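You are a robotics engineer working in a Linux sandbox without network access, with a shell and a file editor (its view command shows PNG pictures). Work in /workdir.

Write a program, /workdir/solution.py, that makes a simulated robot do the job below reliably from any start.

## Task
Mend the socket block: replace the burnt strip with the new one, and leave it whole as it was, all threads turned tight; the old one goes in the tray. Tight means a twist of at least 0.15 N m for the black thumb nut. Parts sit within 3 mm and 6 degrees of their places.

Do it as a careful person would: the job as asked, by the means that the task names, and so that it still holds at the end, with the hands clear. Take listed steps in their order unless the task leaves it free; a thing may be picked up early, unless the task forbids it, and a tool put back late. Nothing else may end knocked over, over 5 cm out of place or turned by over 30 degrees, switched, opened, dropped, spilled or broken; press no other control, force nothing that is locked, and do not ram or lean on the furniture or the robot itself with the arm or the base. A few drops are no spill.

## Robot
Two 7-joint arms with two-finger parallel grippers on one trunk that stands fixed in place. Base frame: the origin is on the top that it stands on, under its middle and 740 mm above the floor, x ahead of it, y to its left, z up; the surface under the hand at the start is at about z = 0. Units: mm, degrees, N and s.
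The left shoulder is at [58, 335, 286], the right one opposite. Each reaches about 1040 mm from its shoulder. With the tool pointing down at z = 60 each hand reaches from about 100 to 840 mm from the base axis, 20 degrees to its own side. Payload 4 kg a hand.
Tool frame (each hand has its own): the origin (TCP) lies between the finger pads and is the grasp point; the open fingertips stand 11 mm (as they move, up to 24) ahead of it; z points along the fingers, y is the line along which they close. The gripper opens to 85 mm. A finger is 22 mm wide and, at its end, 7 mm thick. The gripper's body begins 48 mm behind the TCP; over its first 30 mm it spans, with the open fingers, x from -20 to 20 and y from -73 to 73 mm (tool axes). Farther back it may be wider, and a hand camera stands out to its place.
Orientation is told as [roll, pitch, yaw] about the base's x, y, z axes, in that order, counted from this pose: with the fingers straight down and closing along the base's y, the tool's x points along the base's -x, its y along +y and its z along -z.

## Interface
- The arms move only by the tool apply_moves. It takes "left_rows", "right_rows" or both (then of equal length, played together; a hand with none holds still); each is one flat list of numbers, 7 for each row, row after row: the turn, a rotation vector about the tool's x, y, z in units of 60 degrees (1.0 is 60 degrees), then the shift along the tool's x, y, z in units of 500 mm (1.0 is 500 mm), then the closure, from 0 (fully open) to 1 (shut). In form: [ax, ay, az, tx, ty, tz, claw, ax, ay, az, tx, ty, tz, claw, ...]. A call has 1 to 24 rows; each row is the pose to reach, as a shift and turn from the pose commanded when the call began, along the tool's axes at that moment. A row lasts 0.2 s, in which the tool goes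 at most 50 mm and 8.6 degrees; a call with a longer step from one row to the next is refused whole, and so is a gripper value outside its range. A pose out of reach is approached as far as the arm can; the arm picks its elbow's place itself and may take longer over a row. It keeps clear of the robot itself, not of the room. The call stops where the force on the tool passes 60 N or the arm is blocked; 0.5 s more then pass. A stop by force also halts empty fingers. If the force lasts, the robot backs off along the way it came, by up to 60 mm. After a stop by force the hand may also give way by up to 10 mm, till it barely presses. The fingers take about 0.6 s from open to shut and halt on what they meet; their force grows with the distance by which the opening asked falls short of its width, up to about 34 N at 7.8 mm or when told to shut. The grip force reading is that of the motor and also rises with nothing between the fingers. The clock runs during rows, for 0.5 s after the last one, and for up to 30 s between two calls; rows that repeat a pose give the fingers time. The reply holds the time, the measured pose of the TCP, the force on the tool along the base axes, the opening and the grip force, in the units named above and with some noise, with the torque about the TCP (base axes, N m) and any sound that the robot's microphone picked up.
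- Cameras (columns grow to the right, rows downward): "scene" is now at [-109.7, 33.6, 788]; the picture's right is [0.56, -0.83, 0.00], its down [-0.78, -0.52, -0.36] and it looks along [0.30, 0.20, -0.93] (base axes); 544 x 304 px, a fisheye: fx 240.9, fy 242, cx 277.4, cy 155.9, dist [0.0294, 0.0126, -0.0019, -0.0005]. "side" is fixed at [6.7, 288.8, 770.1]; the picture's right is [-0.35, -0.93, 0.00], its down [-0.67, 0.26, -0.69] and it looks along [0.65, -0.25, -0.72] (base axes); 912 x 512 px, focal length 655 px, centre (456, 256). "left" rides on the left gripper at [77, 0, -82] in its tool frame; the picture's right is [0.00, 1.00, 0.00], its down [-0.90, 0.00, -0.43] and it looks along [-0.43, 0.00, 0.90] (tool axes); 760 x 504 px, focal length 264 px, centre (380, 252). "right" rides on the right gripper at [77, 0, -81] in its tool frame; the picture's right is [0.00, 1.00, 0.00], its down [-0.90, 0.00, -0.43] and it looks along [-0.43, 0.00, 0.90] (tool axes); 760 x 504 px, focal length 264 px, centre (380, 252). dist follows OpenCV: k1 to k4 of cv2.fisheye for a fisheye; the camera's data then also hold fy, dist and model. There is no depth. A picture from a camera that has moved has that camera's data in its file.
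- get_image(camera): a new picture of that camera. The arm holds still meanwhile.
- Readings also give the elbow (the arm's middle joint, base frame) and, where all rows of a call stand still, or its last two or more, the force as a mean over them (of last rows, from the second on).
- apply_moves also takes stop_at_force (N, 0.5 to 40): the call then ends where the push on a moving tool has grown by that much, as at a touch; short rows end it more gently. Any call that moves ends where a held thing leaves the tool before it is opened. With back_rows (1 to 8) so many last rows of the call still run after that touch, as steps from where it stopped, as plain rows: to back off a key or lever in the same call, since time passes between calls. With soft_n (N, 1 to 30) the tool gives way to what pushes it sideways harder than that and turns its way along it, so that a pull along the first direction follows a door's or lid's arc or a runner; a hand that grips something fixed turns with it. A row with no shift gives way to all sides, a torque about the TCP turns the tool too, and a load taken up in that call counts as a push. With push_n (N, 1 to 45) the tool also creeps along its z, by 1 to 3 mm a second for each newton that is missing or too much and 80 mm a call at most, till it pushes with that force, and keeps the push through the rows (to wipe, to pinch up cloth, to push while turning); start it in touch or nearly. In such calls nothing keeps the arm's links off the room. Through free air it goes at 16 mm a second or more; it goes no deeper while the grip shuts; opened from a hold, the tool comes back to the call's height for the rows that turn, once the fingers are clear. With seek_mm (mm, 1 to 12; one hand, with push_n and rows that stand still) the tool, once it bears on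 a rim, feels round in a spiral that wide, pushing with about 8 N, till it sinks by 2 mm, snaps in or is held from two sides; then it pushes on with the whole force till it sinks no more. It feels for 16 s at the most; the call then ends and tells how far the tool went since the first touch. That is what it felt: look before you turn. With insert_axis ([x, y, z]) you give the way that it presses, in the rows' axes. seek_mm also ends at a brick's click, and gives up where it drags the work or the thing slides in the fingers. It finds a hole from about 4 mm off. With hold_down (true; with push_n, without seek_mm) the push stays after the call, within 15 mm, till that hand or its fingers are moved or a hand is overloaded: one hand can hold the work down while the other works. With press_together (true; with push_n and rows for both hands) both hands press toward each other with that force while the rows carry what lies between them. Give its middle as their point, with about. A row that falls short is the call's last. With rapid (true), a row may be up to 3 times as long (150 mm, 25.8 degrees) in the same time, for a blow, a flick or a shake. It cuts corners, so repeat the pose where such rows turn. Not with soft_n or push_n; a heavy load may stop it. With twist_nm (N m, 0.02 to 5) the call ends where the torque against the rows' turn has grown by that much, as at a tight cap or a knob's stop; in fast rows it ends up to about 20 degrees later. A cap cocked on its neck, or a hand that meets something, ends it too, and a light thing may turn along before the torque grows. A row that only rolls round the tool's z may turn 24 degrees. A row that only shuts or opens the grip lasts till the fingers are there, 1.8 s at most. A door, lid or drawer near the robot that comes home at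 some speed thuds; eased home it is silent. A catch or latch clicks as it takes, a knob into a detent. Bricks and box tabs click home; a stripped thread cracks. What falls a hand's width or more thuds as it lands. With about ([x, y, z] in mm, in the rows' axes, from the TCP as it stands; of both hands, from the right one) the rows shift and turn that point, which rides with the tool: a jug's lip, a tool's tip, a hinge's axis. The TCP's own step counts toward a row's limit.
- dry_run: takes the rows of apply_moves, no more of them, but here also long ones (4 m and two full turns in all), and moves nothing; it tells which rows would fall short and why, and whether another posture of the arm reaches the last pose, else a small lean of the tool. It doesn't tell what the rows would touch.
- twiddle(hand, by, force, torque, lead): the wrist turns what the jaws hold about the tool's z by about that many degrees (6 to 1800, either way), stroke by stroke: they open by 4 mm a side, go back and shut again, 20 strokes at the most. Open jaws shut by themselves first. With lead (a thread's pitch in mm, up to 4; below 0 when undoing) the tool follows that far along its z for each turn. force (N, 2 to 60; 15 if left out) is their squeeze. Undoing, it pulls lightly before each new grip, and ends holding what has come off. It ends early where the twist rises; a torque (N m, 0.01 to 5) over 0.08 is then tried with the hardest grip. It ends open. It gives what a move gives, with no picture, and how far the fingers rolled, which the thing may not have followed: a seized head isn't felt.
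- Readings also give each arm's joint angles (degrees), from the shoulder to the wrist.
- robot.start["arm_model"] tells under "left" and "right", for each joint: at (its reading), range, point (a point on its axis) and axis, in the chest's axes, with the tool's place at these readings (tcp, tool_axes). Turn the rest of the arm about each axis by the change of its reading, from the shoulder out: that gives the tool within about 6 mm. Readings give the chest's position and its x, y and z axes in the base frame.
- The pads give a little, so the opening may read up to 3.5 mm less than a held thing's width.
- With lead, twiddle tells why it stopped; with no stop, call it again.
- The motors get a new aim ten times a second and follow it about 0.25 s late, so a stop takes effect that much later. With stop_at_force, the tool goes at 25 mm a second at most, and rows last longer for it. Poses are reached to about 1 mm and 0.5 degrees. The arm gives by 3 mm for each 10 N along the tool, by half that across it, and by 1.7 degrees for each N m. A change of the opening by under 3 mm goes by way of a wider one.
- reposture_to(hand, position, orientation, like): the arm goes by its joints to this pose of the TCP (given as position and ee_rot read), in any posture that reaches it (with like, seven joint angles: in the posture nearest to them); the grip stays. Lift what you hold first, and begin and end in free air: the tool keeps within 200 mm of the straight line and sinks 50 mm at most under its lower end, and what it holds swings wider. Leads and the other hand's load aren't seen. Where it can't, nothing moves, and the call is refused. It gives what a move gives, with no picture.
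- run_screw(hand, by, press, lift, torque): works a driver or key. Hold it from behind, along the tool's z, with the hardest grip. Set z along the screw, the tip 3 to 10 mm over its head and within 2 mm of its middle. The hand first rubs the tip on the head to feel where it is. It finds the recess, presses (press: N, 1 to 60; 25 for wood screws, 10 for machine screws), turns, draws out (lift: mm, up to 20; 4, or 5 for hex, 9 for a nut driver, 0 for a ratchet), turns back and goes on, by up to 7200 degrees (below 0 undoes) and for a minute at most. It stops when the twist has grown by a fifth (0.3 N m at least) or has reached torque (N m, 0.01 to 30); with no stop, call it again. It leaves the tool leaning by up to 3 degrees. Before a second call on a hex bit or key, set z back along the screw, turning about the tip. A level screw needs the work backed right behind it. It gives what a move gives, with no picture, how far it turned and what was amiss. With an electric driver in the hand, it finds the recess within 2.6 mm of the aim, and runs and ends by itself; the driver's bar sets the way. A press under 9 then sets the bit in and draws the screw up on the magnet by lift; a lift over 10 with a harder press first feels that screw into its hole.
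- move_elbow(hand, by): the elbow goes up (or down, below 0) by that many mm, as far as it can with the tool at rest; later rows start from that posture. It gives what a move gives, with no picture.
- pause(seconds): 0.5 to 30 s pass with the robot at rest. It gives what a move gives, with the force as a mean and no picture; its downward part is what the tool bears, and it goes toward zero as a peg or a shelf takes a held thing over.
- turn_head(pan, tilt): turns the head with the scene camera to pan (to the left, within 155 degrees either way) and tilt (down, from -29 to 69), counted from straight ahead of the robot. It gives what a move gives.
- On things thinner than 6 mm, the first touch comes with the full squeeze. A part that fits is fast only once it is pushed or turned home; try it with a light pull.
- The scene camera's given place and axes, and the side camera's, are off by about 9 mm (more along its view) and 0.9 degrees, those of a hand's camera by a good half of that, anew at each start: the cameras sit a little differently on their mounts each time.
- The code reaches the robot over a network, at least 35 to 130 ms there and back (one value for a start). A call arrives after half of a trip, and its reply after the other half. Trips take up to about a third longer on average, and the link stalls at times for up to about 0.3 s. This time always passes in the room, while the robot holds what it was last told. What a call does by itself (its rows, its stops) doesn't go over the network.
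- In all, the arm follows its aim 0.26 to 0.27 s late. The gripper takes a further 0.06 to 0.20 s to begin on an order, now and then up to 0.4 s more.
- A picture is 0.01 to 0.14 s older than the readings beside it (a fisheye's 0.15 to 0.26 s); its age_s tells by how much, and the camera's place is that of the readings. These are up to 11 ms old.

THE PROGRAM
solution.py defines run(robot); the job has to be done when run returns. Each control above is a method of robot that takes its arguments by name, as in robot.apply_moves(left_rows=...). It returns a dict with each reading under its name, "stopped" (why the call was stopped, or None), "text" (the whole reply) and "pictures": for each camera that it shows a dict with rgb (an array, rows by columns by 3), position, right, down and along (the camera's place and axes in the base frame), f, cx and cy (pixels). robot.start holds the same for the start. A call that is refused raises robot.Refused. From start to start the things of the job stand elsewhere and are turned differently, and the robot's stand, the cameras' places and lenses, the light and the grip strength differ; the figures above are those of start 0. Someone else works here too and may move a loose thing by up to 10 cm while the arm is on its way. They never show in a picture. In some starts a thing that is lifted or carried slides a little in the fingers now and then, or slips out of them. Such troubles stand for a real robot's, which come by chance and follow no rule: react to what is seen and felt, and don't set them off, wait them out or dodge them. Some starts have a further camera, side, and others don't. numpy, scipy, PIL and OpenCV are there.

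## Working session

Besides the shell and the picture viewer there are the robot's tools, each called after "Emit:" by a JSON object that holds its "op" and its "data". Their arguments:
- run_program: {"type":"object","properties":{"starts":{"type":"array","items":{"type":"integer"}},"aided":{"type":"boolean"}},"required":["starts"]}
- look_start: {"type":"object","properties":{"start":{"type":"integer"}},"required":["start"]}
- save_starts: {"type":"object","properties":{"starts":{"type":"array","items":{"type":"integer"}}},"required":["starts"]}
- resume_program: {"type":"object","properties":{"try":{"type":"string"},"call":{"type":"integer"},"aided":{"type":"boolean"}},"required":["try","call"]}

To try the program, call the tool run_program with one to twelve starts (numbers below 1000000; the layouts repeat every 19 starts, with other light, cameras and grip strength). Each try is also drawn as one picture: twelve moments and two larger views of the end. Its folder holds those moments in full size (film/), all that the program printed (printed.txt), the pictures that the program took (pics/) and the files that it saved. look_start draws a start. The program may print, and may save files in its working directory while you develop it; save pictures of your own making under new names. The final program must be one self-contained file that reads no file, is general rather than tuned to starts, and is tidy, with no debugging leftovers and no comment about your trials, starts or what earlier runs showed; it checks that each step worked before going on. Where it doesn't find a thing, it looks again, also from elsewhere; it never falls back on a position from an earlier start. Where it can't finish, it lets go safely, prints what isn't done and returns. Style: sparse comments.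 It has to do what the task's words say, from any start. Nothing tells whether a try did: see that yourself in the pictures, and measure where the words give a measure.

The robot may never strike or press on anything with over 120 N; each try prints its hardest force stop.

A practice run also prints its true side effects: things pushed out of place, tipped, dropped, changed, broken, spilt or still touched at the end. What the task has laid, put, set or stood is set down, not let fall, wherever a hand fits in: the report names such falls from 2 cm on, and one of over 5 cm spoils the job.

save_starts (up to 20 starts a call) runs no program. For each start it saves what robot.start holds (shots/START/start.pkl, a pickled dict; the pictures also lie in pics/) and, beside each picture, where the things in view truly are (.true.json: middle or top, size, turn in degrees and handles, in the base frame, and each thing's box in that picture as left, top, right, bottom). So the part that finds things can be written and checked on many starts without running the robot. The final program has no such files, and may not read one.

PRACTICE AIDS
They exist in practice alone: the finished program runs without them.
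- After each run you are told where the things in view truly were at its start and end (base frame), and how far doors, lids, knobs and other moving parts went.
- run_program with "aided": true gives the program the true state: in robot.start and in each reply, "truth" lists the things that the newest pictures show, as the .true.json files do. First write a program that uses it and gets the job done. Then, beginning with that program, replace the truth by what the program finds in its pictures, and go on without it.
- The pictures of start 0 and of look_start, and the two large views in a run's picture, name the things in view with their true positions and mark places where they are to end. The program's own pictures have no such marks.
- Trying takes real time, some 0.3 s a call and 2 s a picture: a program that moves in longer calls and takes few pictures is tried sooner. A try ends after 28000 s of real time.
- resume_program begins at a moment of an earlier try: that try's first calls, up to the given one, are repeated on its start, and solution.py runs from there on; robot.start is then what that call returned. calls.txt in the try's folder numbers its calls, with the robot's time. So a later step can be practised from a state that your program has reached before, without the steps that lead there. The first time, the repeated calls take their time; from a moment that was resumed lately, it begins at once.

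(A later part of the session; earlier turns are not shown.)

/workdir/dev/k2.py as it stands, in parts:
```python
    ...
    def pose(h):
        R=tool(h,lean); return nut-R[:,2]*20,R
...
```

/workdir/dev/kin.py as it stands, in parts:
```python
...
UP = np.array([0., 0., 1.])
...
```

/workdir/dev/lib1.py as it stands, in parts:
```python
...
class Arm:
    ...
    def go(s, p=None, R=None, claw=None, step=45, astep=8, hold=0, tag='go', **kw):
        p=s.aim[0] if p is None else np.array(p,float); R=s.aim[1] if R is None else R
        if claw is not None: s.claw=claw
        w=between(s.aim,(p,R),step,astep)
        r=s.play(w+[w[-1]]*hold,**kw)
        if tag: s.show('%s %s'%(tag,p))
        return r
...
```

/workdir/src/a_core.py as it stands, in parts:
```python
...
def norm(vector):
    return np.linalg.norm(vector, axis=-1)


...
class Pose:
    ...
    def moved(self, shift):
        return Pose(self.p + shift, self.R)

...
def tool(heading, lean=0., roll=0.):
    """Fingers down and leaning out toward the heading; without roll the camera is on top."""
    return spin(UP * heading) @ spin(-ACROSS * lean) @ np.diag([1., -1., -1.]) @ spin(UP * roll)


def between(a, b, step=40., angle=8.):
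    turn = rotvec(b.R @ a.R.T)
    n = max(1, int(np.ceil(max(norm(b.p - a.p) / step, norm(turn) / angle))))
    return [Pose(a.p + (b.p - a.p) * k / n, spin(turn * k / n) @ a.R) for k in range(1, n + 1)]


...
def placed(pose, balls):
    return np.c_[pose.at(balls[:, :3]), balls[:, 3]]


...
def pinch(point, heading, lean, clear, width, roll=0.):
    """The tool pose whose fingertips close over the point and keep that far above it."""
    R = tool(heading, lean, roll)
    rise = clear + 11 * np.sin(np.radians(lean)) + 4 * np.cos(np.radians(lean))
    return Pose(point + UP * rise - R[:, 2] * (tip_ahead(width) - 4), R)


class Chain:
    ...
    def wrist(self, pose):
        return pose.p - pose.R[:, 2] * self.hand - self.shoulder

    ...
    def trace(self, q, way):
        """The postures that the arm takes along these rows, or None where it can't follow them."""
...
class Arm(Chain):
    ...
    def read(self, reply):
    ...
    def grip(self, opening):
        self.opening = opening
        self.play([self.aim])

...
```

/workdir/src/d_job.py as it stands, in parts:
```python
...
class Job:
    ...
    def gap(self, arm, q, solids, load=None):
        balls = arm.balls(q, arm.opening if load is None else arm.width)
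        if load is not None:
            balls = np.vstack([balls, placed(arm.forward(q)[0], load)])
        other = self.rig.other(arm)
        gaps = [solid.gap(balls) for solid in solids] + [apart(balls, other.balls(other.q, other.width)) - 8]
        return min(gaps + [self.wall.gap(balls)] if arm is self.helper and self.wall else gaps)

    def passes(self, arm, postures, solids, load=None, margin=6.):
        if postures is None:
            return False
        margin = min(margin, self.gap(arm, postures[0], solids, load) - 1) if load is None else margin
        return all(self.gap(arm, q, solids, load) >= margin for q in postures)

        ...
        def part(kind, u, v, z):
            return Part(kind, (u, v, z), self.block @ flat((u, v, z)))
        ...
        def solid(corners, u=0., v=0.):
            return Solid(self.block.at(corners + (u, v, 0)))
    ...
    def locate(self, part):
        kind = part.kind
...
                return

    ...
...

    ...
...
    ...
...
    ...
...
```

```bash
        others = [other.pose for other in self.parts if other.kind is kind and other is not part]
        for _ in range(3):
            long = kind.size[0] > 100
            heading = self.block.heading + wrap(part.pose.heading - self.block.heading, 180)
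            shot = self.view(part.pose.at(UP * kind.size[2]), 240 if long else 165,
                             heading if long and abs(wrap(heading - self.block.heading)) < 40 else self.block.heading,
                             (17, 35, 50, 65, 0) if long else (0, 17, 35, 50, 65), tag='locate ' + kind.name)
            found = self.eyes.find(kind, [shot], part.pose, 200, self.block, others)
            if found is None:
                raise Setback(f'the {kind.name} is not where it was')
            shifted, part.pose = norm(found.p - part.pose.p), found
            note('located', kind.name, found.p, round(found.heading, 1), 'shift %.1f' % shifted)
            if shifted < 25:
                return

    def at_home(self, part, within=3.):
        home = self.block @ part.home
        return norm(part.pose.p - home.p) < within and abs(wrap(part.pose.heading - home.heading, part.kind.period)) < 8

    def check_base(self):
        shot = self.view(self.block.at((0, 0, BASE_TOP)), 240, self.block.heading, (17, 35, 0), tag='base')
        self.block = self.eyes.base(shot, self.block)
        note('base', self.block.p, self.block.heading)
        self.furnish()

    # ---- places to put things down

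    def floor(self, points):
        """The height of the one bare, level surface under all these points, or None."""
        inset = board_inset(self.block, points)
        if not self.bare(points).all():
            return None
        return BOARD_TOP if inset.min() > 4 else 0. if inset.max() < -4 else None

    def choose_spot(self, part):
        kind, home = part.kind, self.block @ part.home
        taken = self.obstacles(('table', 'board', part))
        taken += [other.solid(other.spot) for other in self.parts if other.spot and other is not part]
        length, width = kind.size[0] + 24, max(kind.size[1] + 24, kind.opening + 30)
        room = np.array([(x, y, 8, 4) for x in np.linspace(-length / 2, length / 2, int(length // 10) + 1)
                         for y in np.linspace(-width / 2, width / 2, int(width // 10) + 1)])
        side = np.sign(self.block.local(self.worker.shoulder)[1])

        def cost(place):
            return norm(place - part.home.p[:2]) + 150 * (place[1] * side < 0)
        for u, v in sorted(product(range(-300, 301, 10), range(-300, 301, 10)), key=cost):
            spot = self.block @ flat((u, v, 0))
            z = self.floor(spot.at(room[:, :3]))
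            if z is None:
                continue
            spot = spot.moved(UP * z)
            if (all(solid.gap(placed(spot, room)) > 0 for solid in taken)
                    and all(300 < norm(self.worker.wrist(Pose(spot.p + UP * 30, tool(home.heading, lean)))) < 715
                            for lean in (0, 20 if kind is NUT else 12))):
                part.spot = spot
                note('spot', kind.name, u, v, z)
                return
        raise Stuck(f'there is no room to put down the {kind.name}')

    # ---- taking and putting

    def tool_for(self, kind, held, target, heading):
        """The tool pose that brings the held part to the target, by the symmetry nearest to the heading."""
        pose = target @ held.inverse()
        now = bearing(pose.R[:, 1]) + 90
        return pose.turned(wrap(heading - now) - wrap(heading - now, kind.period), target.p)

    def usual_heading(self, kind, point):
        return self.worker.azimuth(point) if kind is NUT else self.block.heading

    def choose_grip(self, part, pose, target, leans=(0, 12, 20), slack=0.):
        kind, arm = part.kind, self.worker
        seated = norm(pose.p - self.block.at(part.home.p)) < 8
        solids = [] if seated else self.obstacles((part,))
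        usual = self.usual_heading(kind, pose.p) if seated or kind is not NUT else self.block.heading
        headings = [usual + off for off in (0, -30, 30, -60, 60, 90)] if kind is NUT else \
            sorted((pose.heading, pose.heading + 180), key=lambda h: abs(wrap(h - usual)))
        for lean, heading in product(leans, headings):
            for point in sorted(pose.at(np.outer(kind.grips, AHEAD)), key=lambda p: norm(p - arm.shoulder)):
                grip = pinch(point, heading, lean, kind.clear, kind.held)
                there = self.tool_for(kind, grip.inverse() @ pose, target, self.usual_heading(kind, target.p))
                outward = arm.wrist(grip) / norm(arm.wrist(grip)) * slack
                if (abs(wrap(heading - arm.azimuth(point))) < 125
                        and all(solid.gap(placed(grip, hand_balls(kind.opening))) > 0 for solid in solids)
                        and all(arm.solve(end.moved(UP * up)) is not None
                                for end in (grip.moved(outward), there) for up in (0, 45))):
                    return grip, point
        return None

    def reach_for(self, arm, grip, opening, away=UP * 45, goal=None):
        arm.opening = opening
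        self.travel(arm, grip.moved(away), goal)
        arm.settle(grip.moved(away * .4), 1.)
        if arm.go(arm.corrected(grip), 5, stop_at_force=8):
            raise Setback('the fingers met something on their way down')
        if norm(arm.pose.p - grip.p) > 1:
            arm.go(arm.corrected(grip))

    def close_on(self, arm, part, point):
        arm.grip(0.)
        if abs(arm.width - part.kind.held) > 4:
            raise Setback(f'the fingers did not close on the {part.kind.name}')
        # The pads square the part up and centre it.
        across = arm.pose.R[:, 1]
        pose = part.pose.turned(wrap(bearing(across) - 90 - part.pose.heading, part.kind.period), point)
        pose = pose.moved(across * (across @ (arm.pose.p - pose.p)))
        self.load, self.held = part, arm.pose.inverse() @ pose
        note('closed', part.kind.name, arm.pose.p, arm.width, 'held', self.held.p)

    def take(self, part, target, leans=(0, 12, 20)):
        choice = self.choose_grip(part, part.pose, target, leans)
        if choice is None:
            raise Setback(f'the hand can not get at the {part.kind.name}')
        self.reach_for(self.worker, choice[0], part.kind.opening)
        self.close_on(self.worker, part, choice[1])

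    def lowest_way(self, arm, q, start, end, load, solids):
        """The ends of the lowest level way that clears everything, with the part in hand."""
        bottoms = [placed(pose, load)[:, 2].min() - 4 for pose in (start, end)]
        for height in np.arange(max(bottoms) + 8, 100, 4):
            a, b = (pose.moved(UP * (height - bottom)) for pose, bottom in zip((start, end), bottoms))
            rise, across = between(start, a, 15), between(a, b, 12, 4)
            if min(solid.gap(placed(pose, load)) for pose in [a] + across for solid in solids) < 4:
                continue
            postures = arm.trace(q, rise + across + between(b, end, 15))
            if postures and self.passes(arm, postures[len(rise):len(rise) + len(across)], solids, load, 3):
                return a, b
        return None

    def carry(self, arm, end):
        """Lifts the held part and carries it low, to above where the tool pose puts it."""
        load = placed(self.held, self.load.kind.balls)
        way = self.lowest_way(arm, arm.q, arm.pose, end, load, self.obstacles())
        if way is None:
            raise Setback(f'there is no way to carry the {self.load.kind.name}')
        arm.go(arm.corrected(way[0]), 8, rest=2)
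        self.eyes.shoot(arm, 'lifted ' + self.load.kind.name)
        note('lifted', arm.pose.p, arm.force, arm.width)
        if arm.force[2] < -3:
            raise Setback(f'the {self.load.kind.name} does not come free')
        arm.go(way[1], 25)
        self.still_held(arm)

    def still_held(self, arm):
        if abs(arm.width - self.load.kind.held) > 4:
            raise Setback(f'the {self.load.kind.name} slipped out of the fingers')

    def let_go(self, arm, opening=None):
        part, self.load = self.load, None
        part.pose = arm.pose @ self.held
        arm.grip(opening or part.kind.opening)
        self.back_off(arm)

    def set_down(self, arm, end, opening=None):
        self.carry(arm, end)
        if arm.pose.p[2] > end.p[2] + 16:
            arm.go(end.moved(UP * 12), 10)
        self.eyes.shoot(arm, 'before setting ' + self.load.kind.name)
        touched = arm.go(arm.corrected(end.moved(-UP * 8)), 3, stop_at_force=3)
        note('set down', touched, arm.pose.p - end.p, arm.force)
        if not touched:
            raise Setback(f'nothing bears the {self.load.kind.name}')
        self.let_go(arm, opening)

    def park(self, part):
        self.set_down(self.worker, self.tool_for(part.kind, self.held, part.spot, self.usual_heading(part.kind, part.spot.p)))

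    def lower_into_place(self, end, above, force):
        """Lines the held part up over its place and feels it in; the tool is to come to the end pose."""
        arm = self.worker
        arm.settle(end.moved(UP * above), .5, 8)
        self.eyes.shoot(arm, 'before seating ' + self.load.kind.name)
        for offset in ((0, 0), (0, 1.3), (0, -1.3), (1.5, 0), (-1.5, 0)):
            aim = end.moved(self.block.R @ (*offset, 0))
            if any(offset):
                arm.settle(aim.moved(UP * above), .5, 4)
            arm.go(arm.corrected(aim.moved(-UP * 5)), 2, stop_at_force=force)
            self.still_held(arm)
            note('seat', offset, arm.pose.p - end.p, arm.force, self.rig.heard)
            if arm.pose.p[2] - end.p[2] < 1.5:
                return
        raise Setback(f'the {self.load.kind.name} does not go into its place')

    def attempt(self, step, *arguments, tries=5):
        for _ in range(tries):
            try:
                return step(*arguments)
            except Setback as setback:
                print(f'{setback}; trying again')
                self.recover()
        raise Stuck('the step failed every time')

    def recover(self):
        for arm in self.rig.arms:
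            note('recover', arm.pose.p, arm.width, arm.force)
        self.eyes.shoot(self.worker, 'recover')
        arm, part = self.worker, self.load
        if part is not None:
            if abs(arm.width - part.kind.held) < 4:
                arm.shift(-UP * 70, 3, stop_at_force=3)
            self.let_go(arm)
        else:
            arm.grip(max(arm.opening, 40))
            self.back_off(arm)

    # ---- the new strip

    def far_grips(self, strip):
        """Leaning pinches of the strip, the plainest first; a skew one swings it round as the fingers shut."""
        solids = self.obstacles((self.new,))
        options = []
        for arm, along, way, skew, lean in product(self.rig.arms, range(-84, 85, 12), (0, 180), range(-50, 51, 10),
                                                   (0, 20, 35, 45, 53, 60, 66)):
            point, heading = strip.at(AHEAD * along), strip.heading + way + skew
            astray = abs(wrap(heading - arm.azimuth(point)))
            if astray < 70 and abs(along) + 18 / np.cos(np.radians(skew)) + abs(skew) / 8 < 104:
                cost = abs(skew) + .7 * lean + .2 * abs(along) + .3 * astray + 25 * (arm is self.helper)
                options.append((cost, arm, point, heading, lean, skew))
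        for _, arm, point, heading, lean, skew in sorted(options, key=lambda option: option[0]):
            opening = min(80, 34 + 40 * np.tan(np.radians(abs(skew))))
            for clear in (3, 7):
                grip = pinch(point, heading, lean, clear, NEW.held)
                if arm.reaches(grip) and all(solid.gap(placed(grip, hand_balls(width))) > 0
                                             for width in (opening, NEW.held) for solid in solids):
                    swept = np.vstack([placed(strip.turned(angle, point), NEW.balls + (0, 0, 0, -2))
                                       for angle in np.linspace(0, skew, 6)[1:]])
                    if all(solid.gap(swept) > 0 for solid in solids[2:] if skew):
                        yield arm, grip, point, opening, strip.turned(skew, point)
                    break

    def stages(self):
        """Places on the board for the strip; those from which it can be fitted cost least."""
        solids, home = self.obstacles(('table', 'board', self.new)), self.block @ self.new.home
        away = norm(self.new.pose.p - self.worker.shoulder)
        stages = []
        for u, v, heading in product(range(-120, 321, 40), range(-170, 61, 20), range(-90, 90, 15)):
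            pose = self.block @ flat((u, v, BOARD_TOP), heading)
            balls = placed(pose, NEW.balls)
            if board_inset(self.block, balls[:, :3]).min() < 10 or min(solid.gap(balls) for solid in solids) < 18:
                continue
            distance = norm(pose.p - self.worker.shoulder)
            if self.choose_grip(self.new, pose, home, slack=12):
                stages.append((.3 * abs(heading), pose))
            elif distance < away - 60:
                stages.append((distance, pose))
        return stages

    def plan_fetch(self):
        solids, stages = self.obstacles((self.new,)), self.stages()
        plans = []
        for count, (arm, grip, point, opening, strip) in enumerate(self.far_grips(self.new.pose)):
            if count > 80 or len(plans) > 5:
                break
            away = UP * 35 - grip.R[:, 2] * (0, 0, 0) - grip.R[:, 2] * 20
            start = self.posture(arm, grip.moved(away), solids, 4)
            descent = start is not None and arm.trace(start, between(grip.moved(away), grip, 10))
            if not descent or self.gap(arm, descent[-1], solids) < 0:
                continue
            held = grip.inverse() @ strip
            load, ends = placed(held, NEW.balls), []
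            heading = bearing(grip.R[:, 1]) + 90
            for cost, stage in stages:
                end = self.tool_for(NEW, held, stage, heading)
                turn = abs(wrap(stage.heading - strip.heading, 180))
                ends.append((cost + .3 * norm(end.p - grip.p) + .5 * turn, end))
            ends = ((cost, end) for cost, end in sorted(ends, key=lambda entry: entry[0]) if arm.reaches(end)
                    and all(solid.gap(placed(end, hand_balls(30))) > 4 for solid in solids[2:]))
            for _, (cost, end) in zip(range(12), ends):
                if self.lowest_way(arm, descent[-1], grip, end, load, solids):
                    plans.append((cost, arm, grip, point, opening, away, start, end))
                    break
            if plans and plans[-1][0] < 400:
                break
        return min(plans, key=lambda plan: plan[0])[1:] if plans else None

    def fetch_strip(self):
        """Brings the new strip to where the worker can take it upright."""
        for _ in range(5):
            self.locate(self.new)
            if self.choose_grip(self.new, self.new.pose, self.block @ self.new.home):
                return
            self.rest(self.worker)
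            plan = self.plan_fetch()
            if plan is None:
                raise Setback('neither hand can get at the new strip')
            arm, grip, point, opening, away, start, end = plan
            note('fetch', arm.side, grip.p, bearing(grip.R[:, 1]) + 90, 'lean', np.degrees(np.arccos(-grip.R[2, 2])), opening, start, 'to', end.p, bearing(end.R[:, 1]) + 90)
            self.reach_for(arm, grip, opening, away, start)
            self.close_on(arm, self.new, point)
            self.set_down(arm, end)
            self.rest(self.helper)
        raise Setback('the new strip is still out of reach')

    # ---- the thumb nuts

    def plan_strokes(self, nut):
        """The lean, middle heading and half sweep of the longest strokes that the arm can give the nut."""
        arm, point = self.worker, self.block.at(nut.home.p)
        middle, best = arm.azimuth(point), None
        solids = [solid for name, solid in self.solids.items() if name == 'leaflet']
        for lean in (0, 20, 28):
            q = arm.solve(pinch(point + UP * 25, middle, lean, NUT.clear, NUT.held))
            for half in (150, 120, 90, 70, 60, 55, 50, 45, 40, 30) if q is not None else ():
                ways = [self.stroke(point + UP * 25, lean, middle, middle + side * half, 0, 8) for side in (-1, 1)]
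                if all(self.passes(arm, arm.trace(q, way), solids, margin=15) for way in ways):
                    best = (lean, middle, half) if best is None or half > best[2] + 15 else best
                    break
        if best is None:
            raise Stuck('a thumb nut is out of reach')
        note('strokes', best)
        return best

    @staticmethod
    def stroke(point, lean, start, end, rise, step):
        n = int(np.ceil(abs(end - start) / step))
        return [pinch(point + UP * rise * k / n, start + (end - start) * k / n, lean, NUT.clear, NUT.held)
                for k in range(1, n + 1)]

    def unscrew(self, nut):
        arm, point = self.worker, nut.pose.p.copy()
        lean, middle, half = self.plan_strokes(nut)
        start, end, lead = middle - half, middle + half, PITCH * half / 180
        step = 8 if lean else 22
        arm.opening = NUT.opening
        self.travel(arm, pinch(point + UP * 25, middle, lean, NUT.clear, NUT.held))
        arm.play(self.stroke(point + UP * 25, lean, middle, start, 0, step))
        arm.settle(pinch(point, start, lean, NUT.clear, NUT.held), .8, 8)
        risen = 0.
        while risen < 2 * THREAD:
            here = point + UP * min(risen, THREAD)
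            nut.pose = flat(here, start)
            self.close_on(arm, nut, here)
            self.load = None
            arm.play(self.stroke(here, lean, start, end, 0 if risen > THREAD or not lean else lead, step))
            risen += lead
            note('undo', round(risen, 2), arm.pose.p, arm.force, arm.torque)
            if risen > THREAD + .1:
                low = arm.aim
                arm.shift(UP * 4, 2, rest=3)
                note('pull', arm.pose.p, arm.force)
                if arm.force[2] > -1.5:
                    self.load = nut
                    return
                arm.go(low)
            arm.grip(NUT.opening)
            here = point + UP * min(risen, THREAD)
            arm.go(pinch(here, end, lean, NUT.clear, NUT.held)) if not lean else None
            arm.play(self.stroke(here, lean, end, start, 0, step))
        raise Setback('a thumb nut does not come off')

    def screw_on(self, nut, lean, middle, half):
        arm = self.worker
        point = self.block.at(nut.home.p)
        start, end, lead = middle + half, middle - half, PITCH * half / 180
        fast = 8 if lean else 22
        left, heading = THREAD, bearing(arm.aim.R[:, 1]) + 90
        heading = middle + wrap(heading - middle)
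        self.load = None
        while left > -THREAD:
            here = point + UP * max(left, 0)
            close = left - lead < 1.
            way = self.stroke(here, lean, heading, end, -lead * (lean > 0 and left > 0), 5 if close else fast)
            met = arm.play(way, twist_nm=.12)
            note('do', round(left, 2), met, bearing(arm.pose.R[:, 1]) + 90, arm.pose.p, arm.force, arm.torque, self.rig.last)
            if met:
                for k in range(12):
                    arm.go(arm.aim.turned(-3, point), rest=2)
                    note('   creep', bearing(arm.pose.R[:, 1]) + 90, arm.force, arm.torque, arm.width, self.rig.last.get('heard'))
                    if arm.torque[2] > .3:
                        break
                nut.pose = flat(point)
                arm.grip(NUT.opening)
                self.back_off(arm)
                return
            left -= PITCH * (heading - end) / 360
            arm.grip(NUT.opening)
            here = point + UP * max(left, 0)
            arm.go(pinch(here, end, lean, NUT.clear, NUT.held)) if not lean else None
            arm.play(self.stroke(here, lean, end, start, 0, fast))
            arm.grip(0.)
            heading = start
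        raise Setback('a thumb nut does not draw tight')

    def remove_nut(self, nut):
        self.locate(nut)
        if norm((nut.pose.p - self.block.at(nut.home.p))[:2]) < 5:
            self.unscrew(nut)
        else:
            self.take(nut, nut.spot)
        self.park(nut)

    def fit_nut(self, nut):
        arm = self.worker
        lean, middle, half = self.plan_strokes(nut)
        self.locate(nut)
        target = (self.block @ nut.home).moved(UP * THREAD)
        self.take(nut, target, (lean,))
        end = self.tool_for(NUT, self.held, target, middle)
        self.carry(arm, end)
        self.lower_into_place(end, 9, 3)
        self.screw_on(nut, lean, middle, half)

    # ---- cover, outlets and strips

    def remove_cover(self):
        self.locate(self.cover)
        self.take(self.cover, self.cover.spot)
        self.park(self.cover)

    def hold_pose(self, u, heading, lean):
        z, width = (STUD_TOP - 11, 6) if u in STUDS else (OUTLET_TOP, 0)
        return pinch(self.block.at((u + (0 if u in STUDS else -2), 0, z)), self.block.heading + heading, lean, 0, width, 180)

    def plan_hold(self, u, outlet):
        """The helper's pose and posture on the block that leave the worker the most room."""
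        worker, helper = self.worker, self.helper
        grip = self.choose_grip(outlet, outlet.pose, outlet.spot)[0]
        there = self.tool_for(OUTLET, grip.inverse() @ outlet.pose, outlet.spot, self.block.heading)
        postures = [worker.solve(pose) for pose in (grip, grip.moved(UP * 45), there.moved(UP * 45), there)]
        balls = np.vstack([worker.balls(q, OUTLET.opening) for q in postures if q is not None])
        solids = [self.solids[name] for name in ('table', 'leaflet', 'tray')] + [self.wall]
        options = []
        for heading, lean, swivel in product((-20, -10, 0, 10, 20), (30, 38), (-30, -15, 0, 15, 30)):
            pose = self.hold_pose(u, heading, lean)
            q = helper.solve(pose, swivel)
            if q is not None and helper.solve(pose.moved(UP * 30), swivel) is not None:
                own = helper.balls(q, 20)
                room = min(apart(own[:25], balls), 60) + min(apart(own, balls), 30)
                if min(solid.gap(own) for solid in solids) > 10:
                    options.append((room - .05 * abs(swivel) - .05 * abs(heading), heading, lean, swivel, apart(own[:25], balls), apart(own, balls)))
        if not options:
            raise Stuck('the other hand can not hold the block down')
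        best = max(options)
        note('hold', best)
        return self.hold_pose(u, best[1], best[2]), best[3]

    def hold_block(self, u, outlet):
        arm = self.helper
        pose, swivel = self.plan_hold(u, outlet)
        arm.grip(20. if u in STUDS else 0.)
        above = pose.moved(UP * 30)
        self.travel(arm, above, arm.solve(above, swivel))
        arm.settle(pose.moved(UP * 14), 1.)
        if u in STUDS:
            arm.go(arm.corrected(pose), 4, stop_at_force=5)
            arm.grip(0.)
            if not 2 < arm.width < 10:
                raise Setback('the other hand missed the stud')
        elif not arm.go(arm.corrected(pose.moved(-UP * 5)), 3, stop_at_force=3):
            raise Setback('the other hand did not find the block')
        arm.play([arm.aim] * 4, push_n=12, hold_down=True, insert_axis=(-UP @ arm.aim.R).tolist())
        note('holding', arm.pose.p - pose.p, arm.force, arm.width, arm.q)
        arm.aim = arm.pose
        self.holding = u

    def release_block(self):
        if self.holding is not None:
            if self.holding in STUDS:
                self.helper.grip(20.)
            self.holding = None
            self.helper.shift(UP * 30 - self.helper.aim.R[:, 2] * 10, 15)

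    def remove_outlet(self, outlet):
        arm = self.worker
        u = OUTLETS[-1] if outlet is not self.outlets[-1] else STUDS[-1]
        if not self.at_home(outlet):
            self.release_block()
            self.rest(self.helper)
            self.locate(outlet)
        elif self.holding != u:
            self.release_block()
            self.travel(arm, pinch(outlet.spot.p + UP * 60, self.block.heading, 0, 0, 40))
            self.hold_block(u, outlet)
        self.take(outlet, outlet.spot)
        self.rig.heard = ''
        arm.shift(UP * 6, 2, rest=3)
        note('pulled', arm.force, self.rig.heard, self.helper.force)
        self.eyes.shoot(self.helper, 'helper')
        if arm.force[2] < -2:
            arm.shift(-UP * 6, 2)
            raise Setback('an outlet does not come off')
        self.park(outlet)

    def remove_outlets(self):
        self.holding = None
        self.check_base()
        for outlet in self.outlets:
            self.attempt(self.locate, outlet)
        for outlet in self.outlets:
            self.attempt(self.remove_outlet, outlet)
        self.release_block()
        self.rest(self.helper)

    def discard_strip(self):
        shot = self.view(self.tray.p, 240, self.block.heading, (17, 0, 35), tag='tray')
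        self.note_tray(self.eyes.tray([shot], self.block))
        self.check_base()
        self.locate(self.burnt)
        target = self.tray.moved(UP * TRAY_FLOOR)
        self.take(self.burnt, target)
        self.set_down(self.worker, self.tool_for(BURNT, self.held, target, self.block.heading))

    def fit(self, part, above, force):
        self.fetch_strip() if part is self.new else self.locate(part)
        target = self.block @ part.home
        self.take(part, target)
        end = self.tool_for(part.kind, self.held, target, self.block.heading)
        self.carry(self.worker, end)
        self.rig.heard = ''
        self.lower_into_place(end, above, force)
        self.let_go(self.worker, 22 if part is self.new else None)
        self.locate(part)
        if not self.at_home(part):
            raise Setback(f'the {part.kind.name} is not in its place')

    def mend(self):
        self.survey()
        self.attempt(self.fetch_strip)
        for part in (*self.outlets, *self.nuts, self.cover):
            self.choose_spot(part)
        for nut in self.nuts:
            self.attempt(self.remove_nut, nut)
        self.attempt(self.remove_cover)
        self.remove_outlets()
        self.attempt(self.discard_strip)
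        self.check_base()
        self.attempt(self.fit, self.new, 12, 5)
        for outlet in self.outlets:
            self.attempt(self.fit, outlet, 8, 8)
        self.check_base()
        self.attempt(self.fit, self.cover, 39, 5)
        for nut in reversed(self.nuts):
            self.attempt(self.fit_nut, nut)
        self.check_base()
        self.rest(self.worker)


def run(robot):
    job = Job(robot)
    global note
    def note(*a): print('%.0f' % job.rig.last['t'], *a, flush=True)
    try:
        job.mend()
    except (Stuck, Setback) as reason:
        print('Not done:', reason)
        raise
E
python3 - <<'E'
import re
s=open('/workdir/src/a_core.py').read()
s=s.replace("        self.robot, self.heard = robot, ''\n","        self.robot, self.heard = robot, ''\n        self.last = robot.start  # DEV\n")
s=s.replace("        self.heard += str(reply.get('heard', ''))\n","        self.heard += str(reply.get('heard', ''))\n        self.last = reply  # DEV\n")
open('/workdir/src/a_core.py','w').write(s)
s=open('/workdir/src/d_job.py').read()
s=s.replace("arm.torque, self.rig.last)","arm.torque, self.rig.last['stopped'])")
open('/workdir/src/d_job.py','w').write(s)
E
cat > dev/fake.py <<'E'
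"""Kinematic stand-in for the robot: checks the planning on all layouts without the simulator."""
import sys,pickle,json,glob,time,types
import numpy as np
src=''.join(open(f'/workdir/src/{f}.py').read() for f in ('a_core','b_parts','c_truth','d_job'))
G={}; exec(compile(src,'sol','exec'),G); globals().update({k:v for k,v in G.items() if not k.startswith('__')})
def truth(s):
    seen={}
    for f in glob.glob(f'/workdir/shots/{s}/pics/*.true.json'):
        for t in json.load(open(f))['things']:
            if 'centre' in t: seen[(t['name'],tuple(t['centre']))]=t
    T=list(seen.values())
    if not any('block leaflet' in t['name'] for t in T): T.append(dict(name='socket block leaflet',centre=[700,-285,133],size=[420,193,265],yaw=180,foot_top_z=[0,265]))
    return T
class Fake:
    class Refused(Exception): pass
    def __init__(s,n):
        s.start=pickle.load(open(f'/workdir/shots/{n}/start.pkl','rb')); s.T=truth(n); s.start['truth']=s.T
        s.C={k:Chain(s.start,k) for k in ('left','right')}; s.q={k:np.array(s.start[k+'_joint angles']) for k in s.C}
        s.w={k:85. for k in s.C}; s.t=0; s.job=None; s.width=None; s.swings=0; s.pics=0
    def reply(s,stopped=None):
        r=dict(stopped=stopped,t=s.t)
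        for k,C in s.C.items():
            P=C.forward(s.q[k])[0]
            r.update({k+'_position':P.p,k+'_ee_rot':Rotation.from_matrix(P.R@LEVEL).as_euler('xyz',degrees=True),k+'_joint angles':s.q[k],k+'_gripper_width':s.w[k],k+'_finger_force':0,k+'_wrist_force':[0,0,0],k+'_wrist_torque':[0,0,.4]})
        return r
    def apply_moves(s,left_rows=None,right_rows=None,**kw):
        k='left' if left_rows else 'right'; rows=np.array(left_rows or right_rows).reshape(-1,7); C=s.C[k]; P=C.forward(s.q[k])[0]
        way=[P@Pose(r[3:6]*500,spin(r[:3]*60)) for r in rows]; stopped=None
        fr=sys._getframe(1); names=[]; loc={}
        while fr: names.append(fr.f_code.co_name); loc={**fr.f_locals,**loc}; fr=fr.f_back
        if 'stop_at_force' in kw and 'reach_for' not in names and not ('hold_block' in names and loc['u'] in STUDS):
            way=[way[-1].moved(UP*(8 if 'set_down' in names else 5))]; stopped='touch'
        if 'twist_nm' in kw and loc['left']<.3: way=way[:1]; stopped='twist'
        prev=P
        for p in way:
            if not stopped:
                rv=rotvec(prev.R.T@p.R); assert norm(p.p-prev.p)<50.5 and (norm(rv)<8.7 or (norm(rv[:2])<1 and norm(rv)<24)),(names[:6],rv,p.p-prev.p)
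            qs=C.trace(s.q[k],between(prev,p,20,8))
            if qs is None: print('   !! cannot follow',names[2:6],s.q[k]); break
            s.t+=max(.2,np.abs(qs[-1]-s.q[k]).max()/55); s.q[k]=qs[-1]; prev=p
        s.t+=.65
        w=85*(1-rows[-1,6])
        if w<1 and s.w[k]>w+1 and len(rows)==1: w=loc['part'].kind.held if 'close_on' in names else 25 if 'screw_on' in names else 6
        elif w<1: w=s.w[k]
        s.w[k]=w
        return s.reply(stopped)
    def reposture_to(s,hand,position,orientation,like):
        s.t+=2+np.abs(s.q[hand]-like).max()/40; s.q[hand]=np.array(like); s.swings+=1; return s.reply()
    def get_image(s,camera):
        s.pics+=1
        T=[t for t in s.T if 'leaflet' in t['name'] or 'tray' in t['name']] if s.job.parts else s.T
        for p in s.job.parts: T=T+[dict(name=NAMES[p.kind.name],centre=p.pose.p,size=p.kind.size,yaw=p.pose.heading,foot_top_z=[p.pose.p[2],p.pose.p[2]+p.kind.size[2]])]
        return dict(truth=T)
if __name__=='__main__':
    import os; os.chdir('/tmp'); verbose='-v' in sys.argv
    for n in [int(a) for a in sys.argv[1:] if a!='-v']:
        f=Fake(n); job=f.job=Job(f); t=time.time()
        G['note']=lambda *a: print('  %.0f'%f.t,*a) if verbose or a[0] in ('fetch','strokes','hold','spot') else None
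        try: job.mend(); print(n,'OK',end=' ')
        except (Stuck,Setback) as e: print(n,'FAILED',e,end=' ')
        print('sim %.0f s, swings %d, pics %d, cpu %.0f'%(f.t,f.swings,f.pics,time.time()-t))
E
python3 dev/fake.py 0 -v 2>&1 | cut -c1-200 | grep -v -E "undo|closed thumb| do " | head -120
```

```text
  22 located new strip [973. -22.  10.] -85.0 shift 0.0
  26 fetch left [959.9 -12.8  40.2] -35.000000000000014 lean 52.999999999999986 80 [ 15.6  78.2   0.   30.  -38.3  25.4  47.5] to [801.2 -52.   40.2] -30.000000000000014
  34 closed new strip [959.7 -12.9  40.2] 12 held [-14.5   0.   31. ]
  36 lifted [959.7 -12.9  48.2] [0 0 0] 12
  39 set down True [-0.   0.   0.1] [0 0 0]
  46 located new strip [815.1 -60.   10.1] -30.0 shift 0.0
  46 spot outlet 70 130 0.0
  46 spot outlet 0 130 0.0
  46 spot outlet -70 130 0.0
  46 spot thumb nut 110 200 0.0
  46 spot thumb nut -250 0 10
  46 spot cover -80 220 0.0
  48 located thumb nut [786.  70.  42.] -0.0 shift 0.0
  48 strokes (20, np.float64(-20.012185537206346), 60)
  221 pull [777.2  66.7  80.5] [0 0 0]
  222 lifted [777.1  66.8  88.5] [0 0 0] 25
  227 set down True [-0.1  0.  -0.1] [0 0 0]
  232 located thumb nut [524.  70.  42.] -0.0 shift 0.0
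  232 strokes (0, np.float64(-29.646717666281756), 150)
  335 pull [523.8  70.   77.9] [0 0 0]
  337 lifted [523.7  70.1  85.9] [0 0 0] 25
  343 set down True [-0.1  0.1  0. ] [0 0 0]
  348 located cover [655.  70.  18.] -0.0 shift 0.0
  353 closed cover [655.   70.   46.6] 58 held [ 0.  -0.  28.6]
  355 lifted [654.9  70.   90.6] [0 0 0] 58
  360 set down True [-0.1  0.   0. ] [0 0 0]
  365 base [655.  70.   0.] -2.842170943040401e-14
  367 located outlet [725.  70.  34.] -0.0 shift 0.0
  368 located outlet [655.  70.  34.] -0.0 shift 0.0
  369 located outlet [585.  70.  34.] -0.0 shift 0.0
  371 hold (89.5, 10, 38, 0, np.float64(68.89299915450545), np.float64(68.89299915450545))
  378 holding [ 0. -0. -0.] [0 0 0] 6 [47.3 46.3 -1.7 97.9 80.8 23.8 68.7]
  383 closed outlet [725.   70.   65.5] 38 held [ 0.   0.  31.5]
  385 pulled [0 0 0]  [0 0 0]
  386 lifted [724.9  70.   79.5] [0 0 0] 38
  390 set down True [-0.1  0.   0. ] [0 0 0]
  397 closed outlet [655.   70.   65.5] 38 held [ 0.   0.  31.5]
  399 pulled [0 0 0]  [0 0 0]
  400 lifted [654.9  70.   79.5] [0 0 0] 38
  405 set down True [-0.1  0.   0. ] [0 0 0]
  409 hold (90.0, 0, 38, 0, np.float64(89.1473670087581), np.float64(43.79427213401244))
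  415 holding [-0. -0. -0.] [0 0 0] 6 [ 55.7  46.6  -1.7 100.1  74.7  33.4  58.4]
  420 closed outlet [585.   70.   65.5] 38 held [ 0.   0.  31.5]
  422 pulled [0 0 0]  [0 0 0]
  423 lifted [584.9  70.   79.5] [0 0 0] 38
  428 set down True [-0.1  0.1  0. ] [0 0 0]
  441 base [655.  70.   0.] -2.842170943040401e-14
  442 located burnt strip [655.  84.  18.] -0.0 shift 0.0
  446 closed burnt strip [620.   84.   49.5] 12 held [35.   0.  31.5]
  449 lifted [619.9  84.   93.5] [0 0 0] 12
  454 set down True [-0.1  0.2  0. ] [0 0 0]
  460 base [655.  70.   0.] -2.842170943040401e-14
  461 located new strip [815.1 -60.   10.1] -30.0 shift 0.0
  466 closed new strip [778.8 -39.1  43.9] 12 held [27.8  0.  46.1]
  468 lifted [778.8 -39.1  95.8] [0 0 0] 12
  473 seat (0, 0) [-0.1  0.1  0. ] [0 0 0] 
  477 located new strip [654.9  84.1  18. ] 0.0 shift 0.0
  479 located outlet [724.9 200.    0. ] 0.0 shift 0.0
  483 closed outlet [724.9 200.   31.5] 38 held [ 0.   0.  31.5]
  485 lifted [724.8 200.1  77.5] [0 0 0] 38
the outlet slipped out of the fingers; trying again
  489 recover [724.9  70.   65.5] 6 [0 0 0]
  489 recover [ 384.1 -259.9  482.8] 20.000000000000004 [0 0 0]
  493 located outlet [725.  70.  34.] 0.0 shift 0.0
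  497 closed outlet [724.9  70.   65.5] 38 held [ 0.   0.  31.5]
  498 lifted [724.9  70.1  77.5] [0 0 0] 38
the outlet slipped out of the fingers; trying again
  499 recover [724.9  70.1  77.5] 6 [0 0 0]
  499 recover [ 384.1 -259.9  482.8] 20.000000000000004 [0 0 0]
  503 located outlet [724.9  70.1  46. ] 0.0 shift 0.0
  508 closed outlet [721.   70.1  79.3] 38 held [-3.   0.  33.4]
  509 lifted [720.9  70.1  87.3] [0 0 0] 38
the outlet slipped out of the fingers; trying again
  510 recover [720.9  70.1  87.3] 6 [0 0 0]
  510 recover [ 384.1 -259.9  482.8] 20.000000000000004 [0 0 0]
  514 located outlet [724.9  70.1  54. ] 0.0 shift 0.0
  518 closed outlet [720.9  70.1  87.3] 38 held [-3.   0.  33.4]
  519 lifted [720.9  70.1  95.3] [0 0 0] 38
the outlet slipped out of the fingers; trying again
  520 recover [720.4  70.4  95.4] 6 [0 0 0]
  520 recover [ 384.1 -259.9  482.8] 20.000000000000004 [0 0 0]
  524 located outlet [724.4  70.4  62.1] -0.0 shift 0.0
  529 closed outlet [720.4  70.4  95.4] 38 held [-3.   0.  33.4]
  531 lifted [720.4  70.4 103.4] [0 0 0] 38
the outlet slipped out of the fingers; trying again
  532 recover [719.9  70.7 103.6] 6 [0 0 0]
  532 recover [ 384.1 -259.9  482.8] 20.000000000000004 [0 0 0]
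0 FAILED the step failed every time sim 534 s, swings 2, pics 58, cpu 9
```

```bash
cd /workdir && python3 - <<'E'
s=open('src/d_job.py').read()
s=s.replace("150 * (place[1] * side < 0)","150 * (place[1] * side < 80)")
s=s.replace("""            if (all(solid.gap(placed(spot, room)) > 0 for solid in taken)
                    and all(300 < norm(self.worker.wrist(Pose(spot.p + UP * 30, tool(home.heading, lean)))) < 715
                            for lean in (0, 20 if kind is NUT else 12))):
""","""            reach = norm(self.worker.wrist(pinch(spot.p, self.usual_heading(kind, spot.p), lean, 20, kind.held)))
            if 290 < reach < 715 and all(solid.gap(placed(spot, room)) > 0 for solid in taken):
""")
s=s.replace("""        kind, home = part.kind, self.block @ part.home
        taken""","""        kind = part.kind
        lean = self.plan_strokes(part)[0] if kind is NUT else 0
        taken""")
s=s.replace("usual = self.usual_heading(kind, pose.p) if seated or kind is not NUT else self.block.heading","usual = self.usual_heading(kind, pose.p)")
old=s[s.index("    def lowest_way"):s.index("    def carry")]
new='''    def lowest_way(self, arm, q, start, end, load, solids):
        """The corners of the lowest level way that clears everything, with the part in hand."""
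        bottoms = [placed(pose, load)[:, 2].min() - 4 for pose in (start, end)]
        aside = self.block.R[:, 1] * (self.block.R[:, 1] @ (end.p - start.p))
        for height in np.arange(max(bottoms) + 8, 100, 4):
            a, b = (pose.moved(UP * (height - bottom)) for pose, bottom in zip((start, end), bottoms))
            for corners in ([a, b], [a, a.moved(aside), b], [a, b.moved(-aside), b]):
                level = [a] + [pose for leg in zip(corners, corners[1:]) for pose in between(*leg, 12, 4)]
                if any(solid.gap(placed(pose, load)) < 4 for pose in level for solid in solids):
                    continue
                rise = between(start, a, 15)
                postures = arm.trace(q, rise + level + between(b, end, 15))
                if postures and self.passes(arm, postures[len(rise):len(rise) + len(level)], solids, load, 3):
                    return corners
        return None

'''
s=s.replace(old,new)
s=s.replace("""        arm.go(way[1], 25)
""","""        for corner in way[1:]:
            arm.go(corner, 25)
""")
s=s.replace("away = UP * 35 - grip.R[:, 2] * (0, 0, 0) - grip.R[:, 2] * 20","away = UP * 35 - grip.R[:, 2] * 20")
s=s.replace("        note('strokes', best)\n","")
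s=s.replace("        start, end, lead = middle - half, middle + half, PITCH * half / 180\n","        note('strokes', lean, middle, half)\n        start, end, lead = middle - half, middle + half, PITCH * half / 180\n")
open('src/d_job.py','w').write(s)
s=open('dev/fake.py').read()
s=s.replace("if w<1 and s.w[k]>w+1 and len(rows)==1:","if w<1 and s.cmd.get(k,85)>1:").replace("        s.w[k]=w\n","        s.w[k]=w; s.cmd[k]=85*(1-rows[-1,6])\n").replace("s.swings=0;","s.swings=0; s.cmd={};")
s=s.replace("else 25 if 'screw_on' in names else 6","else 25 if 'screw_on' in names else 6 if loc.get('u') in STUDS else 0")
open('dev/fake.py','w').write(s)
E
(python3 dev/fake.py 0 1 2 3 4 5 6 7 8 9 > /tmp/f1.txt 2>&1 & python3 dev/fake.py 10 11 12 13 14 15 16 17 18 > /tmp/f2.txt 2>&1; wait); cat /tmp/f1.txt /tmp/f2.txt | sed -E 's/np.float64//g; s/([0-9]\.[0-9])[0-9]+/\1/g' | awk '/spot/{printf "%s,%s ",$(NF-2),$(NF-1);next}/strokes/{printf "[%s %s] ",$3,$5;next}/hold/{$1="";printf "%s",$0;next}{print}' | cut -c1-260
```

```text
  26 fetch left [959.9 -12.8  40.2] -35.0 lean 52.9 80 [ 15.6  78.2   0.   30.  -38.3  25.4  47.5] to [801.2 -52.   40.2] -30.0
70,130 0,130 -70,130 130,120 -130,130 0,220 [20 60] [0 150]  hold (89.5, 10, 38, 0, (68.8), (68.8)) hold (90.0, 0, 38, 0, (89.1), (43.7))0 OK sim 870 s, swings 2, pics 66, cpu 10
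  33 fetch left [865.1 -62.8  39. ] -39.0 lean 34.9 34.0 [ 22.5  73.7   0.   27.2 -13.1  45.9  22.8] to [805.1 -54.3  39. ] -30.0
70,130 0,130 -70,130 130,120 -130,130 0,220 [20 60] [0 150]  hold (89.5, 10, 38, 0, (68.8), (68.8)) hold (90.0, 0, 38, 0, (89.0), (43.6))1 OK sim 876 s, swings 4, pics 66, cpu 15
70,130 0,130 -70,130 130,120 -90,200 100,220 [0 150] [0 150]  hold (89.5, 10, 38, 0, (79.3), (79.3)) hold (89.5, 10, 38, 0, (82.2), (42.1))2 OK sim 719 s, swings 1, pics 63, cpu 11
  36 fetch left [ 846.5 -108.6   36.7] -60.9 lean 45.0 34.0 [ 19.1  76.5   0.   28.2 -40.6  46.5  62.9] to [758.2 -70.1  37.7] -15.0
70,130 0,130 -70,130 130,120 -130,130 0,220 [0 150] [0 150]  hold (90.0, 0, 38, 0, (93.1), (93.1)) hold (90.0, 0, 38, 0, (89.0), (43.7))3 OK sim 778 s, swings 6, pics 66, cpu 14
  32 fetch left [852.7 124.1  39. ] -68.0 lean 34.9 41.0 [  2.3  77.    0.   19.6 -33.6  70.8  73.4] to [742.7 -18.3  39. ] -30.0
70,130 0,130 -70,130 130,120 -130,130 0,220 [20 60] [0 150]  hold (89.5, 10, 38, 0, (68.7), (68.7)) hold (90.0, 0, 38, 0, (89.0), (43.6))4 OK sim 878 s, swings 4, pics 66, cpu 17
  26 fetch left [816.5 -73.   39. ] -4.2e-14 lean 34.9 34.0 [ 35.3  69.6   0.   36.8  26.9  47.1 -49.1] to [763.5 -80.   39. ] -4.2e-14
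70,130 0,130 -70,130 130,120 -130,130 0,220 [20 60] [0 150]  hold (89.5, 10, 38, 0, (68.6), (68.6)) hold (90.0, 0, 38, 0, (89.1), (43.7))5 OK sim 868 s, swings 0, pics 66, cpu 16
  28 fetch left [916.7  47.7  37.7] -49.0 lean 45.0 41.0 [  8.5  76.    0.   29.1 -40.2  45.3  61.9] to [801.3 -16.3  37.7] -15.0
70,130 0,130 -70,130 130,120 -130,130 0,220 [20 60] [0 150]  hold (89.5, 10, 38, 0, (68.8), (68.8)) hold (90.0, 0, 38, 0, (89.0), (43.6))6 OK sim 869 s, swings 2, pics 66, cpu 15
  36 fetch right [796.7   8.2  39.3] 57.0 lean 20.0 34.0 [ 19.8  73.8   0.   19.8 -12.7  70.7  39.8] to [778.7  30.6  39.3] 29.9
70,130 0,130 -70,130 130,120 -130,130 0,220 [0 150] [0 150] the left arm has no clear way; trying again
[0 150] the left arm has no clear way; trying again
[0 150] the left arm has no clear way; trying again
[0 150] the left arm has no clear way; trying again
[0 150] the left arm has no clear way; trying again
7 FAILED the step failed every time sim 203 s, swings 5, pics 23, cpu 10
  31 fetch right [970.5 -72.2  37.7] 17.0 lean 45.0 34.0 [15.3 76.4  0.  28.  -2.3 30.5  3.2] to [776.9 -20.   37.7] -2.8e-14
70,130 0,130 -70,130 130,120 -130,130 0,220 [20 60] [0 150]  hold (89.5, 10, 38, 0, (68.8), (68.8)) hold (90.0, 0, 38, 0, (88.9), (43.5))8 OK sim 879 s, swings 4, pics 66, cpu 11
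  26 fetch right [902.6  -2.7  37.7] 52.9 lean 45.0 41.0 [ 11.3  77.4   0.   25.9 -39.7  47.5  61.5] to [776.9 -20.   37.7] -2.8e-14
70,130 0,130 -70,130 130,120 -130,130 0,220 [20 60] [0 150]  hold (89.5, 10, 38, 0, (68.2), (68.2)) hold (90.0, 0, 38, 0, (89.0), (43.6))9 OK sim 880 s, swings 3, pics 66, cpu 15
  29 fetch left [900.   19.5  39. ] -9.0 lean 34.9 34.0 [ 23.2  73.3   0.   28.3  11.5  44.8 -19.9] to [779.5 -20.   39. ] -1.4e-14
70,130 0,130 -70,130 130,120 -130,130 0,220 [20 60] [0 150]  hold (89.5, 10, 38, 0, (68.9), (68.9)) hold (90.0, 0, 38, 0, (89.1), (43.8))10 OK sim 870 s, swings 2, pics 66, cpu 14
70,130 0,130 -40,210 130,120 -130,-80 160,220 [0 150] [0 150]  hold (89.5, 10, 38, 0, (79.2), (79.2)) hold (89.5, 10, 38, 0, (85.8), (42.0))11 OK sim 728 s, swings 5, pics 63, cpu 12
  27 fetch left [884.1  75.4  37.7] -61.0 lean 45.0 41.0 [  4.   76.3   0.   28.4 -45.3  56.5  76.6] to [801.3 -16.3  37.7] -15.0
70,130 0,130 -70,130 130,120 -130,130 0,220 [20 60] [0 150]  hold (89.5, 10, 38, 0, (68.9), (68.9)) hold (90.0, 0, 38, 0, (88.9), (43.6))12 OK sim 875 s, swings 3, pics 66, cpu 16
  37 fetch left [951.6 -31.   34.5] -42.9 lean 59.9 48.5 [ 13.6  79.9   0.   33.5 -69.5  27.   83. ] to [688.7 -56.9  34.5] -15.0
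70,130 0,130 -70,130 130,120 -130,130 0,220 [20 60] [0 150]  hold (89.5, 10, 38, 0, (69.1), (69.1)) hold (90.0, 0, 38, 0, (89.0), (43.6))13 OK sim 892 s, swings 8, pics 66, cpu 15
70,130 0,130 -70,130 130,120 -130,130 0,220 [20 60] [0 150]  hold (89.5, 10, 38, 0, (69.3), (69.3)) hold (90.0, 0, 38, 0, (89.0), (43.6))14 OK sim 854 s, swings 4, pics 63, cpu 11
  32 fetch right [ 998.1 -140.4   34.7] 9.0 lean 52.9 67.5 [ 12.2  75.    0.   38.8  11.1  13.5 -12.8] to [771.  -80.   36.2] -2.8e-14
the right arm has no clear way; trying again
   !! cannot follow ['go', 'shift', 'back_off', 'recover'] [ 17.6   5.3   6.7  62.8  -0.7 112.   -1.3]
15 FAILED the left arm fell short sim 34 s, swings 3, pics 8, cpu 5
  29 fetch left [ 909.8 -122.4   32.7] -19.0 lean 52.9 34.0 [ 31.3  77.3   0.   33.7  31.   19.3 -37. ] to [690.  -57.2  36.2] -15.0
70,130 0,130 -70,130 130,120 -130,130 0,220 [20 60] [0 150]  hold (89.5, 10, 38, 0, (68.5), (68.5)) hold (90.0, 0, 38, 0, (89.0), (43.6))16 OK sim 872 s, swings 1, pics 66, cpu 16
70,130 0,130 -70,130 130,120 -90,200 100,220 [0 150] [0 150]  hold (89.5, 10, 38, 0, (79.2), (79.2)) hold (89.5, 10, 38, 0, (82.1), (42.1))17 OK sim 719 s, swings 1, pics 63, cpu 12
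70,130 0,130 -40,210 130,120 -130,-80 160,220 [0 150] [0 150]  hold (89.5, 10, 38, 0, (79.2), (79.2)) hold (89.5, 10, 38, 0, (85.7), (42.0))18 OK sim 712 s, swings 2, pics 63, cpu 10
```

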